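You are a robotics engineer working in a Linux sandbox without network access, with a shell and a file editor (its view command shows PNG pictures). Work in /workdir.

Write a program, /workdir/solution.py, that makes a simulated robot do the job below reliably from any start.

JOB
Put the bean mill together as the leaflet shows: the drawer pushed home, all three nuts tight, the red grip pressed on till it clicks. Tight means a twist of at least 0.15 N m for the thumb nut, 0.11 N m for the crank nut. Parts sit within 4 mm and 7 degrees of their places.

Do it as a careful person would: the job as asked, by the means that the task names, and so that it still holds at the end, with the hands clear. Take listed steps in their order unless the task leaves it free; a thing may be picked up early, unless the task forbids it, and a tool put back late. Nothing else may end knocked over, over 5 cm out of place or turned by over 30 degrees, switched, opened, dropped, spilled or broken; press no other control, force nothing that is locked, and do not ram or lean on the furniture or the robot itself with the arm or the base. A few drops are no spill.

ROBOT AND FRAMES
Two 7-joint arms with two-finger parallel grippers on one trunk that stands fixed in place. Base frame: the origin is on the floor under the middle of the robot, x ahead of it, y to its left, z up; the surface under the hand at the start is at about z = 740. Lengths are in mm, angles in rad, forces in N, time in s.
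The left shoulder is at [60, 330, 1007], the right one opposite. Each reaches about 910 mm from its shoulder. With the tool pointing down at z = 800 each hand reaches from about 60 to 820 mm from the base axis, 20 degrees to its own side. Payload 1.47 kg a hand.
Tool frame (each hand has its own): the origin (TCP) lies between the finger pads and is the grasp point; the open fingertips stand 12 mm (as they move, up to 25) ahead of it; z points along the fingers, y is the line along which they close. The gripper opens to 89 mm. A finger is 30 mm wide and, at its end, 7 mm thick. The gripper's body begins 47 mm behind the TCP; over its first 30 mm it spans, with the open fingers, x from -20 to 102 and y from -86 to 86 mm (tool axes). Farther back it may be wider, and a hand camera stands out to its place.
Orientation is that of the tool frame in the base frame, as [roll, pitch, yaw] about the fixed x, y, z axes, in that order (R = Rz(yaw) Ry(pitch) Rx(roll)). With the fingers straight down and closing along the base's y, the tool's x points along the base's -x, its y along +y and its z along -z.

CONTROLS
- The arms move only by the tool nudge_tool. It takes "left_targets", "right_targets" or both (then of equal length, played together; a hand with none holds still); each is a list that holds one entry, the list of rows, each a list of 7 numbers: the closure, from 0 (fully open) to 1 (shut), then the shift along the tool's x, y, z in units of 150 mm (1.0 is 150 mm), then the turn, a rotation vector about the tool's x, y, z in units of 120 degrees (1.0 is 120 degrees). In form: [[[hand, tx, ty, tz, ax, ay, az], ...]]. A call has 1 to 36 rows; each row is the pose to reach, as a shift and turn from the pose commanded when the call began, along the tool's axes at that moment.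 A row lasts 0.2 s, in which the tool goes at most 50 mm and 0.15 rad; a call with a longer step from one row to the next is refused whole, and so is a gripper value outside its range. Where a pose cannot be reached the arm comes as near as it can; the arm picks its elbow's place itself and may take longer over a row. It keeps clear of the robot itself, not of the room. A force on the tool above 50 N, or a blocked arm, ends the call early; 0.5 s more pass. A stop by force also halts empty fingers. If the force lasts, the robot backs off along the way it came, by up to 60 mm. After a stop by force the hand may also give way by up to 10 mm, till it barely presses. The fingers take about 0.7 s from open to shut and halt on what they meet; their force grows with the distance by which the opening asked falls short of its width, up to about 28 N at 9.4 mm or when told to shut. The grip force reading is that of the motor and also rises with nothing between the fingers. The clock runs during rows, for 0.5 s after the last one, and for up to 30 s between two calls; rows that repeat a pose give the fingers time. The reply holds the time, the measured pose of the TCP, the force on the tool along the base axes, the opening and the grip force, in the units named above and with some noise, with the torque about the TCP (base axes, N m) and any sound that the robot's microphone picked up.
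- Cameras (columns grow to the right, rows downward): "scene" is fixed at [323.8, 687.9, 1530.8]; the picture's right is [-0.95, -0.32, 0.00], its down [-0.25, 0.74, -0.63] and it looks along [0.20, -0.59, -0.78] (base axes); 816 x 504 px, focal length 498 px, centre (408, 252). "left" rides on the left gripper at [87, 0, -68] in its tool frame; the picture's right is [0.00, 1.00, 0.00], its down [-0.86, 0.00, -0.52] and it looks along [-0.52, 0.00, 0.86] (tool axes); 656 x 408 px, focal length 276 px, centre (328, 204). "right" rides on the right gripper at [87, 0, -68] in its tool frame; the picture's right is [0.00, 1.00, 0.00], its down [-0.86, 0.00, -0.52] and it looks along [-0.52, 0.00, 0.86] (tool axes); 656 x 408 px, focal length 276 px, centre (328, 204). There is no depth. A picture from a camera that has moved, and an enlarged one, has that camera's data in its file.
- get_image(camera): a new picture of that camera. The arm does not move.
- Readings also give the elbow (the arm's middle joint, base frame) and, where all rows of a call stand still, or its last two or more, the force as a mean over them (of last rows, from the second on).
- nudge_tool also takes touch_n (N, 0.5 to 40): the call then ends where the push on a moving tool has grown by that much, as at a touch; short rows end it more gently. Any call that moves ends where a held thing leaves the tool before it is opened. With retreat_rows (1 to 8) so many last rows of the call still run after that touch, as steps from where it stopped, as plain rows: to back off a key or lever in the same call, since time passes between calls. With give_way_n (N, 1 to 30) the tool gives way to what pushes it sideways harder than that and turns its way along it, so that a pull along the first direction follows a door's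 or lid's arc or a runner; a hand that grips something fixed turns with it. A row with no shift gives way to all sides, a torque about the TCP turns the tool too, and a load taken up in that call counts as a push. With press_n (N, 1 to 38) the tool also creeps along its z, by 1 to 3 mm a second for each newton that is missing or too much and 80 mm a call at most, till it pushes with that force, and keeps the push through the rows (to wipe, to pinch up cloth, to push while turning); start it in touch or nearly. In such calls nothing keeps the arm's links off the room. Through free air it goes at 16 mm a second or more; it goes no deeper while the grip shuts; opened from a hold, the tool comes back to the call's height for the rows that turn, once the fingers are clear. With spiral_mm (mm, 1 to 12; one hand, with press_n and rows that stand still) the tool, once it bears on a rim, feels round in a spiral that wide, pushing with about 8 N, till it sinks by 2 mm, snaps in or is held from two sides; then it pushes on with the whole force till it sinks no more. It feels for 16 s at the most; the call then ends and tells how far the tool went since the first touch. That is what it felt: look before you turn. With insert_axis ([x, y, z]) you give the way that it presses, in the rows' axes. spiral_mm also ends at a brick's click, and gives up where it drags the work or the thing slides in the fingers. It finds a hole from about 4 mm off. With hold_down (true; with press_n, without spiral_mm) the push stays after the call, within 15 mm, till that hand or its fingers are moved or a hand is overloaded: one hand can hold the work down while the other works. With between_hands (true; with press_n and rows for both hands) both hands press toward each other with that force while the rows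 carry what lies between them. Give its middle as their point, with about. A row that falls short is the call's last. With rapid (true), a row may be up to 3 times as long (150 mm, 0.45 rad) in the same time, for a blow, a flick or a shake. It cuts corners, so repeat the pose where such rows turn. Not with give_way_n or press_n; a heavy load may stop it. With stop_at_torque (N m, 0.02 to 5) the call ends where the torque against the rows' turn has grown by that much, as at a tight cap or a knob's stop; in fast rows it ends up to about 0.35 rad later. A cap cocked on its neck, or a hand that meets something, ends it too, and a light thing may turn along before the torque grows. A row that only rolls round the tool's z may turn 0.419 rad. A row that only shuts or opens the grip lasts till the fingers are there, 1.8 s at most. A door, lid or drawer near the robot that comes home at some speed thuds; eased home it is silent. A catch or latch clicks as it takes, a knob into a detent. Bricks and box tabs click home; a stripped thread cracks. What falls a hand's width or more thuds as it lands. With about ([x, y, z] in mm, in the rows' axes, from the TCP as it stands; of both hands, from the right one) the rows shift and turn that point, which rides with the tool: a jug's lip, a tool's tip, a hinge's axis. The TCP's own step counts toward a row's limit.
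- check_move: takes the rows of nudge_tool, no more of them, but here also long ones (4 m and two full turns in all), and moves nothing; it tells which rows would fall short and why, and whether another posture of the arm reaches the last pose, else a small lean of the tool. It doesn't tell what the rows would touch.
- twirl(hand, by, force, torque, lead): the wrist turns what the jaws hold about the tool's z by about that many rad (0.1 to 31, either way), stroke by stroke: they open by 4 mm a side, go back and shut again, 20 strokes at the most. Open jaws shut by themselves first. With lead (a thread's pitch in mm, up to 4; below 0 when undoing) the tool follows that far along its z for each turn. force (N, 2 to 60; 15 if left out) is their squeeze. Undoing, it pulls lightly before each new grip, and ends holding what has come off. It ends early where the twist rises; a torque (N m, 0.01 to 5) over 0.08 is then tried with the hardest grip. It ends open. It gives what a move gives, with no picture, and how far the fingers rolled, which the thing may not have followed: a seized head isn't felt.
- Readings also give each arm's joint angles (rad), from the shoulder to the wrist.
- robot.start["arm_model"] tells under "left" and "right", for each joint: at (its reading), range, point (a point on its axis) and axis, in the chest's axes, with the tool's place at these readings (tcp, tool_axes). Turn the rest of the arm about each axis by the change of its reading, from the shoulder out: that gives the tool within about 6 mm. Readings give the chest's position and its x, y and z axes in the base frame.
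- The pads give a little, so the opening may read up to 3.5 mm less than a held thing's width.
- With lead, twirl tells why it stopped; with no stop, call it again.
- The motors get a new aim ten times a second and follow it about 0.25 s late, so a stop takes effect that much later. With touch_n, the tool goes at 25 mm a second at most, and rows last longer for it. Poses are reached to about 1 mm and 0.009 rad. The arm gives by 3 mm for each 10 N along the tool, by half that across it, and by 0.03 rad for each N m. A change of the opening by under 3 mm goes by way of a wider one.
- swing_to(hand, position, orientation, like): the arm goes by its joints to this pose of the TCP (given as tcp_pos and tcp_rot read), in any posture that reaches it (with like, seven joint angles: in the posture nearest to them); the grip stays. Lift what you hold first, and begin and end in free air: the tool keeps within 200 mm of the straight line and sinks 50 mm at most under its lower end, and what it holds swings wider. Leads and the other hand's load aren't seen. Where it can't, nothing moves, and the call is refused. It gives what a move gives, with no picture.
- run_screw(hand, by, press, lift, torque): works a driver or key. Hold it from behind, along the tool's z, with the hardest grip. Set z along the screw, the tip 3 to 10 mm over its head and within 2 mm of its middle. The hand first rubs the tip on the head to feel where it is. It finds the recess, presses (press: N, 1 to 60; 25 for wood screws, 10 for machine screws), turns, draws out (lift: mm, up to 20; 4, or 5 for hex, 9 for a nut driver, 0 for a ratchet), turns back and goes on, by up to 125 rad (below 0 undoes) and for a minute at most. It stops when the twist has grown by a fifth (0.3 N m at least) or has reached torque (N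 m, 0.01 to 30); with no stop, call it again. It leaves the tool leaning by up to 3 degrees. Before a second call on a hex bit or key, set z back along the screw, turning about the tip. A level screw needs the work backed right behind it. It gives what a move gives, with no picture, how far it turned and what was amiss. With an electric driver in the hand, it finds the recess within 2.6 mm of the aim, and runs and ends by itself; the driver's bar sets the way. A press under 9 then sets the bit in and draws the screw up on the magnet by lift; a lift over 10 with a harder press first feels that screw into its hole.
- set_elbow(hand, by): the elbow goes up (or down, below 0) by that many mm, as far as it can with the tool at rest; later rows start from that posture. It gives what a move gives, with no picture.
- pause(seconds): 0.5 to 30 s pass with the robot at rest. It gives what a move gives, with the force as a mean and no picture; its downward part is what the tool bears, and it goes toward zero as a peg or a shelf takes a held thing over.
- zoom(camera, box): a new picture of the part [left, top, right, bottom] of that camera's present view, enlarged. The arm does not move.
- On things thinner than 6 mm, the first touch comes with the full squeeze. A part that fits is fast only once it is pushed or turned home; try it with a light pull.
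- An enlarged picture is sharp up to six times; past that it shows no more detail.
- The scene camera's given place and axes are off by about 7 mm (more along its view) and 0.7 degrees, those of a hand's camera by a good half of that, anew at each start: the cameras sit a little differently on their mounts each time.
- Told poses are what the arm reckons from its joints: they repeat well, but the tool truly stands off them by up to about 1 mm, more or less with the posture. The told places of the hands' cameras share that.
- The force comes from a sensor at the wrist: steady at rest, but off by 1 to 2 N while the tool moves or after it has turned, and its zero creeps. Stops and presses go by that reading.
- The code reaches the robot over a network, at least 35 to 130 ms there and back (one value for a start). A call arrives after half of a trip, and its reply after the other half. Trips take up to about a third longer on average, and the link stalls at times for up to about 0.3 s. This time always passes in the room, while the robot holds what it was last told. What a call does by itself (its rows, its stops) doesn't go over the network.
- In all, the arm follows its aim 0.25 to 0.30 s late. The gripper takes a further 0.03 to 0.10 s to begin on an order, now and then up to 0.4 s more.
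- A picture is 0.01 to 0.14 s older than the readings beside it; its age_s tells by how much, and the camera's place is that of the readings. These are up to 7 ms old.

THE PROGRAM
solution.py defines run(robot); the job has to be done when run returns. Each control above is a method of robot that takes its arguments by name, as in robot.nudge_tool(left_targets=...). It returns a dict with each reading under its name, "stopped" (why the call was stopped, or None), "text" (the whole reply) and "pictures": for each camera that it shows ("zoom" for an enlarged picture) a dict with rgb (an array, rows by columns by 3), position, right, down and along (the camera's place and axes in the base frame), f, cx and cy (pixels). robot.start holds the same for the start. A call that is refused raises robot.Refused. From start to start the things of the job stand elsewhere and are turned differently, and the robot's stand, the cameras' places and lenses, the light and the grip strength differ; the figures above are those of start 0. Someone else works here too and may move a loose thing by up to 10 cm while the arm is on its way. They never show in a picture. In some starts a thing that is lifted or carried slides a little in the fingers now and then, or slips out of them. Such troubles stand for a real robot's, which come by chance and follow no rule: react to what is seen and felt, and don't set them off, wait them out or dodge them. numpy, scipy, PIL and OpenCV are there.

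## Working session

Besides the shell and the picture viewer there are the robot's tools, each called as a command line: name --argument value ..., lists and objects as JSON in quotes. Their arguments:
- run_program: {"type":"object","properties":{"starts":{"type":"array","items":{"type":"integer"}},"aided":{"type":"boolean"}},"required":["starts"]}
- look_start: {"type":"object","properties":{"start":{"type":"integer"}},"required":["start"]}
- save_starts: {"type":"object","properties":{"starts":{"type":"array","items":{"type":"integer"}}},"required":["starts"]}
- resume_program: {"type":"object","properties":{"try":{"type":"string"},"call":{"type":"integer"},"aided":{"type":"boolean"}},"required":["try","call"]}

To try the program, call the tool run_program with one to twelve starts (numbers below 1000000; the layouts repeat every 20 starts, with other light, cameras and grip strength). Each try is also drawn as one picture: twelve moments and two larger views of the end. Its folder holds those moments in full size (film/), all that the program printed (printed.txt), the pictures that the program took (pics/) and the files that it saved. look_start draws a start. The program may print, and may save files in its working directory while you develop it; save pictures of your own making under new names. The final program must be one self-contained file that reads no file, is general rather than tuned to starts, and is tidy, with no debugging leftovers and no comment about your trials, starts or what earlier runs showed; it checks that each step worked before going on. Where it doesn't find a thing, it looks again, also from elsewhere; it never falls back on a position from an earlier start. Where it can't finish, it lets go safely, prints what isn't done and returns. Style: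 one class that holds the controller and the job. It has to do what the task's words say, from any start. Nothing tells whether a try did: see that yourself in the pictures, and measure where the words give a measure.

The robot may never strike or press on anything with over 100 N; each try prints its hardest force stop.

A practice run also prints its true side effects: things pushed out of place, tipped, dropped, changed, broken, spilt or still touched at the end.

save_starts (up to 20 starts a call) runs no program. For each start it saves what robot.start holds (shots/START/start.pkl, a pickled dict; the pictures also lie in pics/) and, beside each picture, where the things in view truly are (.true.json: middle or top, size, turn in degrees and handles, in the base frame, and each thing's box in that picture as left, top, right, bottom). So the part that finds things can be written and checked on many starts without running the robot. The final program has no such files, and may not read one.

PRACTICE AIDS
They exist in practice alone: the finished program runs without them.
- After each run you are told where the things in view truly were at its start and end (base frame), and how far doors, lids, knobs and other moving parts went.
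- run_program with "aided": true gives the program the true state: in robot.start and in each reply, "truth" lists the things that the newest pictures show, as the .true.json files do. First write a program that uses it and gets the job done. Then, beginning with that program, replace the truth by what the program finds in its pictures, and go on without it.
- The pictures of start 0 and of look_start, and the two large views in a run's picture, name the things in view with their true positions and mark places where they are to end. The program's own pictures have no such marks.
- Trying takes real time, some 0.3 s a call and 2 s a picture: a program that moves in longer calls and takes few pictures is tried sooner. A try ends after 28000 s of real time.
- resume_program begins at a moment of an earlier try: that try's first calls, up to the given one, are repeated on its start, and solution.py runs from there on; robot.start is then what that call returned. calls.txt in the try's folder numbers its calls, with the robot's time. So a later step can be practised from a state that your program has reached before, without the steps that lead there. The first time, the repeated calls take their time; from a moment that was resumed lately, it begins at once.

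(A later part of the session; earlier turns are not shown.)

run_program --starts '[180,181,182,183,184,185,186,187]'

```text
start 180: the program ran to its end; ended at 1526 s after 474 calls; force stops 0; side effects: none; picture: runs/046_start180/film.png
truly, at the start (base frame, mm): mill stand middle [557.0, 98.0, 823.0], turned -87.0 degrees; meal drawer middle [432.0, 411.0, 756.0], turned -52.0 degrees; bearing bush middle [612.0, -165.0, 750.0], turned 57.0 degrees; mill spindle middle [643.0, -44.0, 817.0], turned -76.0 degrees; cone burr middle [409.0, 237.0, 754.0], turned 73.0 degrees; ring burr middle [555.0, 316.0, 753.0], turned -177.0 degrees; feed auger middle [681.0, 64.0, 756.0], turned -137.0 degrees; bean hopper middle [692.0, 398.0, 769.0], turned 1.0 degrees; bearing bridge middle [394.0, -4.0, 755.0], turned -80.0 degrees; mill crank middle [533.0, -63.0, 752.0], turned -30.0 degrees; thumb nut middle [670.0, 174.0, 747.0], turned -65.0 degrees; thumb nut middle [455.0, 112.0, 747.0], turned 89.0 degrees; crank nut middle [424.0, -183.0, 748.0], turned 74.0 degrees; crank grip middle [368.0, -170.0, 757.0], turned 4.0 degrees; spindle block middle [648.0, -67.0, 752.0], turned -76.0 degrees; mill leaflet middle [827.0, 100.0, 873.0], turned -90.0 degrees
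truly, at the end (base frame, mm): mill stand middle [557.0, 98.0, 823.0], turned -87.0 degrees; meal drawer middle [551.0, 98.0, 771.0], turned -87.0 degrees; bearing bush middle [567.0, 99.0, 800.0], turned 62.0 degrees; mill spindle middle [567.0, 98.0, 865.0], turned -178.0 degrees; cone burr middle [567.0, 99.0, 825.0], turned -84.0 degrees; ring burr middle [567.0, 98.0, 815.0], turned 94.0 degrees; feed auger middle [567.0, 99.0, 855.0], turned 96.0 degrees; bean hopper middle [567.0, 98.0, 851.0], turned 59.0 degrees; bearing bridge middle [566.0, 99.0, 895.0], turned -87.0 degrees; mill crank middle [569.0, 61.0, 924.0], turned -86.0 degrees; thumb nut middle [563.0, 167.0, 898.0], turned -91.0 degrees; thumb nut middle [570.0, 31.0, 897.0], turned -35.0 degrees; crank nut middle [567.0, 98.0, 932.0], turned -26.0 degrees; crank grip middle [572.0, 22.0, 935.0], turned 34.0 degrees; chilli dish middle [403.0, 540.0, 750.0], turned 90.0 degrees; parcel tin middle [518.0, 630.0, 758.0], turned -91.0 degrees
Trouble: the bridge slipped out of the fingers.
Trouble: the thumb nut is not where it was.
The bean mill is assembled.

start 181: the program ran to its end; ended at 1301 s after 424 calls; force stops 0; side effects: none; picture: runs/046_start181/film.png
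truly, at the start (base frame, mm): mill stand middle [539.0, 118.0, 823.0], turned -83.0 degrees; meal drawer middle [600.0, 310.0, 756.0], turned 5.0 degrees; bearing bush middle [560.0, -81.0, 750.0], turned 7.0 degrees; mill spindle middle [644.0, -92.0, 817.0], turned -83.0 degrees; cone burr middle [374.0, 292.0, 754.0], turned 60.0 degrees; ring burr middle [490.0, 286.0, 753.0], turned 124.0 degrees; feed auger middle [650.0, 183.0, 756.0], turned 173.0 degrees; bean hopper middle [699.0, 438.0, 769.0], turned -168.0 degrees; bearing bridge middle [516.0, -22.0, 755.0], turned -180.0 degrees; mill crank middle [516.0, -191.0, 752.0], turned -57.0 degrees; thumb nut middle [682.0, 49.0, 747.0], turned -146.0 degrees; thumb nut middle [384.0, 176.0, 747.0], turned -125.0 degrees; crank nut middle [422.0, 66.0, 748.0], turned -68.0 degrees; crank grip middle [410.0, -234.0, 757.0], turned -55.0 degrees; spindle block middle [647.0, -116.0, 752.0], turned -83.0 degrees
truly, at the end (base frame, mm): mill stand middle [539.0, 118.0, 823.0], turned -83.0 degrees; meal drawer middle [534.0, 116.0, 771.0], turned -83.0 degrees; bearing bush middle [549.0, 119.0, 800.0], turned 6.0 degrees; mill spindle middle [549.0, 118.0, 865.0], turned -85.0 degrees; cone burr middle [549.0, 119.0, 825.0], turned 8.0 degrees; ring burr middle [549.0, 118.0, 815.0], turned 97.0 degrees; feed auger middle [549.0, 119.0, 855.0], turned 98.0 degrees; bean hopper middle [549.0, 118.0, 851.0], turned -69.0 degrees; bearing bridge middle [549.0, 119.0, 895.0], turned 97.0 degrees; mill crank middle [554.0, 82.0, 924.0], turned -83.0 degrees; thumb nut middle [557.0, 51.0, 897.0], turned 124.0 degrees; thumb nut middle [541.0, 186.0, 898.0], turned -49.0 degrees; crank nut middle [549.0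, 118.0, 932.0], turned -46.0 degrees; crank grip middle [559.0, 43.0, 935.0], turned -18.0 degrees; chilli dish middle [403.0, 540.0, 750.0], turned 90.0 degrees; sauce pot lid middle [403.0, 614.0, 745.0], turned 90.0 degrees
The bean mill is assembled.

start 182: the program ran to its end; ended at 1298 s after 405 calls; force stops 0; side effects: none; picture: runs/046_start182/film.png
truly, at the start (base frame, mm): mill stand middle [456.0, 96.0, 823.0], turned -1.0 degrees; meal drawer middle [273.0, 52.0, 756.0], turned 175.0 degrees; bearing bush middle [590.0, -232.0, 750.0], turned -70.0 degrees; mill spindle middle [548.0, -156.0, 817.0], turned -90.0 degrees; cone burr middle [319.0, 191.0, 754.0], turned 97.0 degrees; ring burr middle [417.0, 273.0, 753.0], turned -8.0 degrees; feed auger middle [725.0, 208.0, 756.0], turned 71.0 degrees; bean hopper middle [551.0, 296.0, 769.0], turned -83.0 degrees; bearing bridge middle [402.0, -38.0, 755.0], turned 170.0 degrees; mill crank middle [408.0, -194.0, 752.0], turned 35.0 degrees; thumb nut middle [533.0, -59.0, 747.0], turned 50.0 degrees; thumb nut middle [276.0, -37.0, 747.0], turned 57.0 degrees; crank nut middle [284.0, -188.0, 748.0], turned -176.0 degrees; crank grip middle [269.0, -137.0, 757.0], turned -10.0 degrees; spindle block middle [548.0, -180.0, 752.0], turned -90.0 degrees; chilli dish middle [303.0, 440.0, 750.0], turned 90.0 degrees
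truly, at the end (base frame, mm): mill stand middle [456.0, 96.0, 823.0], turned -1.0 degrees; meal drawer middle [455.0, 91.0, 771.0], turned -1.0 degrees; bearing bush middle [456.0, 107.0, 800.0], turned -174.0 degrees; mill spindle middle [456.0, 107.0, 865.0], turned -92.0 degrees; cone burr middle [456.0, 107.0, 825.0], turned 91.0 degrees; ring burr middle [457.0, 107.0, 815.0], turned -2.0 degrees; feed auger middle [456.0, 107.0, 855.0], turned 91.0 degrees; bean hopper middle [456.0, 106.0, 851.0], turned 22.0 degrees; bearing bridge middle [456.0, 107.0, 895.0], turned -2.0 degrees; mill crank middle [493.0, 107.0, 924.0], turned -1.0 degrees; thumb nut middle [388.0, 108.0, 898.0], turned 160.0 degrees; thumb nut middle [524.0, 105.0, 897.0], turned -13.0 degrees; crank nut middle [457.0, 107.0, 932.0], turned -117.0 degrees; crank grip middle [532.0, 106.0, 934.0], turned 33.0 degrees; chilli dish middle [303.0, 440.0, 750.0], turned 90.0 degrees; sauce pot lid middle [303.0, 514.0, 745.0], turned 90.0 degrees
The bean mill is assembled.

start 183: the program ran to its end; ended at 1429 s after 445 calls; force stops 0; side effects: none; picture: runs/046_start183/film.png
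truly, at the start (base frame, mm): mill stand middle [555.0, 112.0, 823.0], turned -90.0 degrees; meal drawer middle [424.0, 246.0, 756.0], turned -89.0 degrees; bearing bush middle [559.0, -93.0, 750.0], turned 69.0 degrees; mill spindle middle [665.0, -28.0, 817.0], turned -100.0 degrees; cone burr middle [429.0, 329.0, 754.0], turned -175.0 degrees; ring burr middle [623.0, 279.0, 753.0], turned 154.0 degrees; feed auger middle [672.0, 77.0, 756.0], turned -150.0 degrees; bean hopper middle [667.0, 436.0, 769.0], turned 55.0 degrees; bearing bridge middle [396.0, 96.0, 755.0], turned -101.0 degrees; mill crank middle [502.0, -177.0, 752.0], turned -82.0 degrees; thumb nut middle [402.0, -44.0, 747.0], turned -32.0 degrees; thumb nut middle [500.0, -36.0, 747.0], turned -82.0 degrees; crank nut middle [658.0, -240.0, 748.0], turned -43.0 degrees; crank grip middle [433.0, -241.0, 757.0], turned -38.0 degrees; spindle block middle [661.0, -51.0, 752.0], turned -100.0 degrees; mill leaflet middle [825.0, 114.0, 873.0], turned -90.0 degrees
truly, at the end (base frame, mm): mill stand middle [555.0, 112.0, 823.0], turned -90.0 degrees; meal drawer middle [549.0, 112.0, 771.0], turned -90.0 degrees; bearing bush middle [565.0, 112.0, 801.0], turned 88.0 degrees; mill spindle middle [565.0, 111.0, 865.0], turned 1.0 degrees; cone burr middle [565.0, 112.0, 825.0], turned -176.0 degrees; ring burr middle [566.0, 112.0, 815.0], turned 89.0 degrees; feed auger middle [565.0, 111.0, 855.0], turned -86.0 degrees; bean hopper middle [565.0, 111.0, 851.0], turned 43.0 degrees; bearing bridge middle [565.0, 111.0, 895.0], turned -90.0 degrees; mill crank middle [567.0, 74.0, 923.0], turned -88.0 degrees; thumb nut middle [565.0, 180.0, 898.0], turned 4.0 degrees; thumb nut middle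 [565.0, 44.0, 897.0], turned -143.0 degrees; crank nut middle [565.0, 110.0, 932.0], turned 75.0 degrees; crank grip middle [568.0, 34.0, 934.0], turned -9.0 degrees; chilli dish middle [403.0, 540.0, 750.0], turned 90.0 degrees; parcel tin middle [518.0, 630.0, 758.0], turned -91.0 degrees
Trouble: the grip is not where it was.
The bean mill is assembled.

start 184: the program ran to its end; ended at 1280 s after 403 calls; force stops 0; side effects: none; picture: runs/046_start184/film.png
truly, at the start (base frame, mm): mill stand middle [477.0, 104.0, 823.0], turned 161.0 degrees; meal drawer middle [305.0, 229.0, 756.0], turned 156.0 degrees; bearing bush middle [285.0, -227.0, 750.0], turned -135.0 degrees; mill spindle middle [569.0, -31.0, 817.0], turned -89.0 degrees; cone burr middle [421.0, 231.0, 754.0], turned -66.0 degrees; ring burr middle [401.0, 357.0, 753.0], turned -61.0 degrees; feed auger middle [493.0, -39.0, 756.0], turned 41.0 degrees; bean hopper middle [534.0, 421.0, 769.0], turned 71.0 degrees; bearing bridge middle [283.0, 44.0, 755.0], turned -107.0 degrees; mill crank middle [306.0, -141.0, 752.0], turned -143.0 degrees; thumb nut middle [442.0, -226.0, 747.0], turned -90.0 degrees; thumb nut middle [395.0, -269.0, 747.0], turned 33.0 degrees; crank nut middle [372.0, -62.0, 748.0], turned 37.0 degrees; crank grip middle [434.0, -60.0, 757.0], turned -157.0 degrees; mill leaflet middle [726.0, 50.0, 873.0], turned -88.0 degrees; spindle block middle [569.0, -55.0, 752.0], turned -89.0 degrees
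truly, at the end (base frame, mm): mill stand middle [477.0, 104.0, 823.0], turned 161.0 degrees; meal drawer middle [480.0, 109.0, 771.0], turned 161.0 degrees; mill spindle middle [474.0, 94.0, 865.0], turned -109.0 degrees; cone burr middle [474.0, 94.0, 825.0], turned -105.0 degrees; ring burr middle [473.0, 94.0, 815.0], turned -20.0 degrees; feed auger middle [474.0, 94.0, 855.0], turned -16.0 degrees; bean hopper middle [474.0, 94.0, 851.0], turned 46.0 degrees; bearing bridge middle [473.0, 94.0, 895.0], turned -19.0 degrees; mill crank middle [438.0, 105.0, 924.0], turned 162.0 degrees; thumb nut middle [409.0, 117.0, 897.0], turned -174.0 degrees; thumb nut middle [538.0, 72.0, 898.0], turned 107.0 degrees; crank nut middle [473.0, 94.0, 933.0], turned -49.0 degrees; crank grip middle [401.0, 117.0, 934.0], turned -114.0 degrees; parcel tin middle [418.0, 630.0, 758.0], turned -91.0 degrees; tin cover middle [538.0, 630.0, 747.0], turned -88.0 degrees
The bean mill is assembled.

start 185: the program ran to its end; ended at 1417 s after 447 calls; force stops 0; side effects: none; picture: runs/046_start185/film.png
truly, at the start (base frame, mm): mill stand middle [494.0, -56.0, 823.0], turned -92.0 degrees; meal drawer middle [377.0, 201.0, 756.0], turned 102.0 degrees; bearing bush middle [630.0, 76.0, 750.0], turned 166.0 degrees; mill spindle middle [633.0, -206.0, 817.0], turned -93.0 degrees; cone burr middle [356.0, 86.0, 754.0], turned 22.0 degrees; ring burr middle [564.0, 93.0, 753.0], turned -161.0 degrees; feed auger middle [357.0, -60.0, 756.0], turned 56.0 degrees; bean hopper middle [600.0, 248.0, 769.0], turned -51.0 degrees; bearing bridge middle [376.0, -185.0, 755.0], turned -97.0 degrees; mill crank middle [513.0, -311.0, 752.0],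 turned -145.0 degrees; thumb nut middle [398.0, -390.0, 747.0], turned -65.0 degrees; thumb nut middle [510.0, -230.0, 747.0], turned -125.0 degrees; crank nut middle [495.0, -177.0, 748.0], turned -89.0 degrees; crank grip middle [467.0, -383.0, 757.0], turned 174.0 degrees; mill leaflet middle [777.0, -50.0, 873.0], turned -90.0 degrees; spindle block middle [632.0, -230.0, 752.0], turned -93.0 degrees
truly, at the end (base frame, mm): mill stand middle [494.0, -56.0, 823.0], turned -92.0 degrees; meal drawer middle [488.0, -54.0, 771.0], turned -92.0 degrees; bearing bush middle [504.0, -56.0, 801.0], turned 151.0 degrees; mill spindle middle [504.0, -56.0, 865.0], turned -1.0 degrees; cone burr middle [504.0, -56.0, 825.0], turned 93.0 degrees; ring burr middle [504.0, -55.0, 815.0], turned 88.0 degrees; feed auger middle [504.0, -56.0, 855.0], turned -177.0 degrees; bean hopper middle [503.0, -55.0, 851.0], turned -66.0 degrees; bearing bridge middle [504.0, -56.0, 895.0], turned -92.0 degrees; mill crank middle [504.0, -94.0, 923.0], turned -91.0 degrees; thumb nut middle [501.0, -124.0, 897.0], turned 158.0 degrees; crank nut middle [504.0, -57.0, 933.0], turned 141.0 degrees; crank grip middle [504.0, -133.0, 934.0], turned -172.0 degrees; chilli dish middle [353.0, 390.0, 750.0], turned 90.0 degrees; parcel tin middle [468.0, 480.0, 758.0], turned -91.0 degrees; tin cover middle [588.0, 480.0, 747.0], turned -88.0 degrees
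Trouble: the fingers did not close on the auger.
The bean mill is assembled.

start 186: the program ran to its end; ended at 1425 s after 483 calls; force stops 0; side effects: none; picture: runs/046_start186/film.png
truly, at the start (base frame, mm): mill stand middle [594.0, 73.0, 823.0], turned 95.0 degrees; meal drawer middle [495.0, 388.0, 756.0], turned -73.0 degrees; bearing bush middle [485.0, 33.0, 750.0], turned -110.0 degrees; mill spindle middle [624.0, -97.0, 817.0], turned -82.0 degrees; cone burr middle [481.0, 194.0, 754.0], turned -21.0 degrees; ring burr middle [468.0, 102.0, 753.0], turned 97.0 degrees; feed auger middle [394.0, 41.0, 756.0], turned -175.0 degrees; bean hopper middle [760.0, 316.0, 769.0], turned 137.0 degrees; bearing bridge middle [413.0, -89.0, 755.0], turned 81.0 degrees; mill crank middle [421.0, -240.0, 752.0], turned -147.0 degrees; thumb nut middle [567.0, -311.0, 747.0], turned 174.0 degrees; thumb nut middle [403.0, -340.0, 747.0], turned -153.0 degrees; crank nut middle [477.0, -110.0, 748.0], turned -60.0 degrees; crank grip middle [508.0, -291.0, 757.0], turned -153.0 degrees; spindle block middle [627.0, -121.0, 752.0], turned -82.0 degrees; mill leaflet middle [797.0, 3.0, 873.0], turned -92.0 degrees
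truly, at the end (base frame, mm): mill stand middle [568.0, 71.0, 823.0], turned 95.0 degrees; meal drawer middle [573.0, 72.0, 771.0], turned 95.0 degrees; bearing bush middle [558.0, 70.0, 800.0], turned -159.0 degrees; mill spindle middle [558.0, 70.0, 865.0], turned 96.0 degrees; cone burr middle [558.0, 70.0, 825.0], turned -170.0 degrees; ring burr middle [558.0, 71.0, 815.0], turned 95.0 degrees; feed auger middle [558.0, 70.0, 855.0], turned 10.0 degrees; bean hopper middle [558.0, 70.0, 851.0], turned 112.0 degrees; bearing bridge middle [557.0, 70.0, 895.0], turned 95.0 degrees; mill crank middle [554.0, 107.0, 924.0], turned 96.0 degrees; thumb nut middle [552.0, 138.0, 897.0], turned 127.0 degrees; thumb nut middle [564.0, 3.0, 898.0], turned -26.0 degrees; crank nut middle [558.0, 71.0, 932.0], turned 153.0 degrees; crank grip middle [550.0, 146.0, 935.0], turned -115.0 degrees; chilli dish middle [403.0, 490.0, 750.0], turned 90.0 degrees; parcel tin middle [518.0, 580.0, 758.0], turned -91.0 degrees
The bean mill is assembled.

start 187: the program ran to its end; ended at 1333 s after 417 calls; force stops 0; side effects: none; picture: runs/046_start187/film.png
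truly, at the start (base frame, mm): mill stand middle [403.0, 50.0, 823.0], turned -90.0 degrees; meal drawer middle [261.0, 315.0, 756.0], turned 57.0 degrees; bearing bush middle [509.0, 147.0, 750.0], turned 140.0 degrees; mill spindle middle [464.0, -127.0, 817.0], turned -70.0 degrees; cone burr middle [345.0, 212.0, 754.0], turned 58.0 degrees; ring burr middle [380.0, 334.0, 753.0], turned -135.0 degrees; feed auger middle [281.0, 171.0, 756.0], turned -79.0 degrees; bean hopper middle [496.0, 236.0, 769.0], turned -105.0 degrees; bearing bridge middle [252.0, 16.0, 755.0], turned -39.0 degrees; mill crank middle [316.0, -246.0, 752.0], turned 61.0 degrees; thumb nut middle [527.0, 18.0, 747.0], turned 168.0 degrees; thumb nut middle [432.0, -313.0, 747.0], turned -178.0 degrees; crank nut middle [300.0, -138.0, 748.0], turned -73.0 degrees; crank grip middle [250.0, -202.0, 757.0], turned -71.0 degrees; spindle block middle [473.0, -149.0, 752.0], turned -70.0 degrees; mill leaflet middle [668.0, 31.0, 873.0], turned -90.0 degrees
truly, at the end (base frame, mm): mill stand middle [403.0, 50.0, 823.0], turned -90.0 degrees; meal drawer middle [397.0, 49.0, 771.0], turned -90.0 degrees; bearing bush middle [413.0, 50.0, 800.0], turned -172.0 degrees; mill spindle middle [413.0, 49.0, 865.0], turned 89.0 degrees; cone burr middle [413.0, 50.0, 825.0], turned 92.0 degrees; ring burr middle [413.0, 50.0, 815.0], turned 90.0 degrees; feed auger middle [413.0, 50.0, 855.0], turned 1.0 degrees; bean hopper middle [413.0, 51.0, 851.0], turned -124.0 degrees; bearing bridge middle [413.0, 49.0, 895.0], turned -90.0 degrees; mill crank middle [415.0, 12.0, 923.0], turned -89.0 degrees; thumb nut middle [413.0, 118.0, 898.0], turned -140.0 degrees; thumb nut middle [412.0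, -18.0, 897.0], turned 127.0 degrees; crank nut middle [414.0, 48.0, 933.0], turned 102.0 degrees; crank grip middle [415.0, -28.0, 933.0], turned -26.0 degrees; chilli dish middle [253.0, 490.0, 750.0], turned 90.0 degrees; parcel tin middle [368.0, 580.0, 758.0], turned -91.0 degrees
The bean mill is assembled.
```

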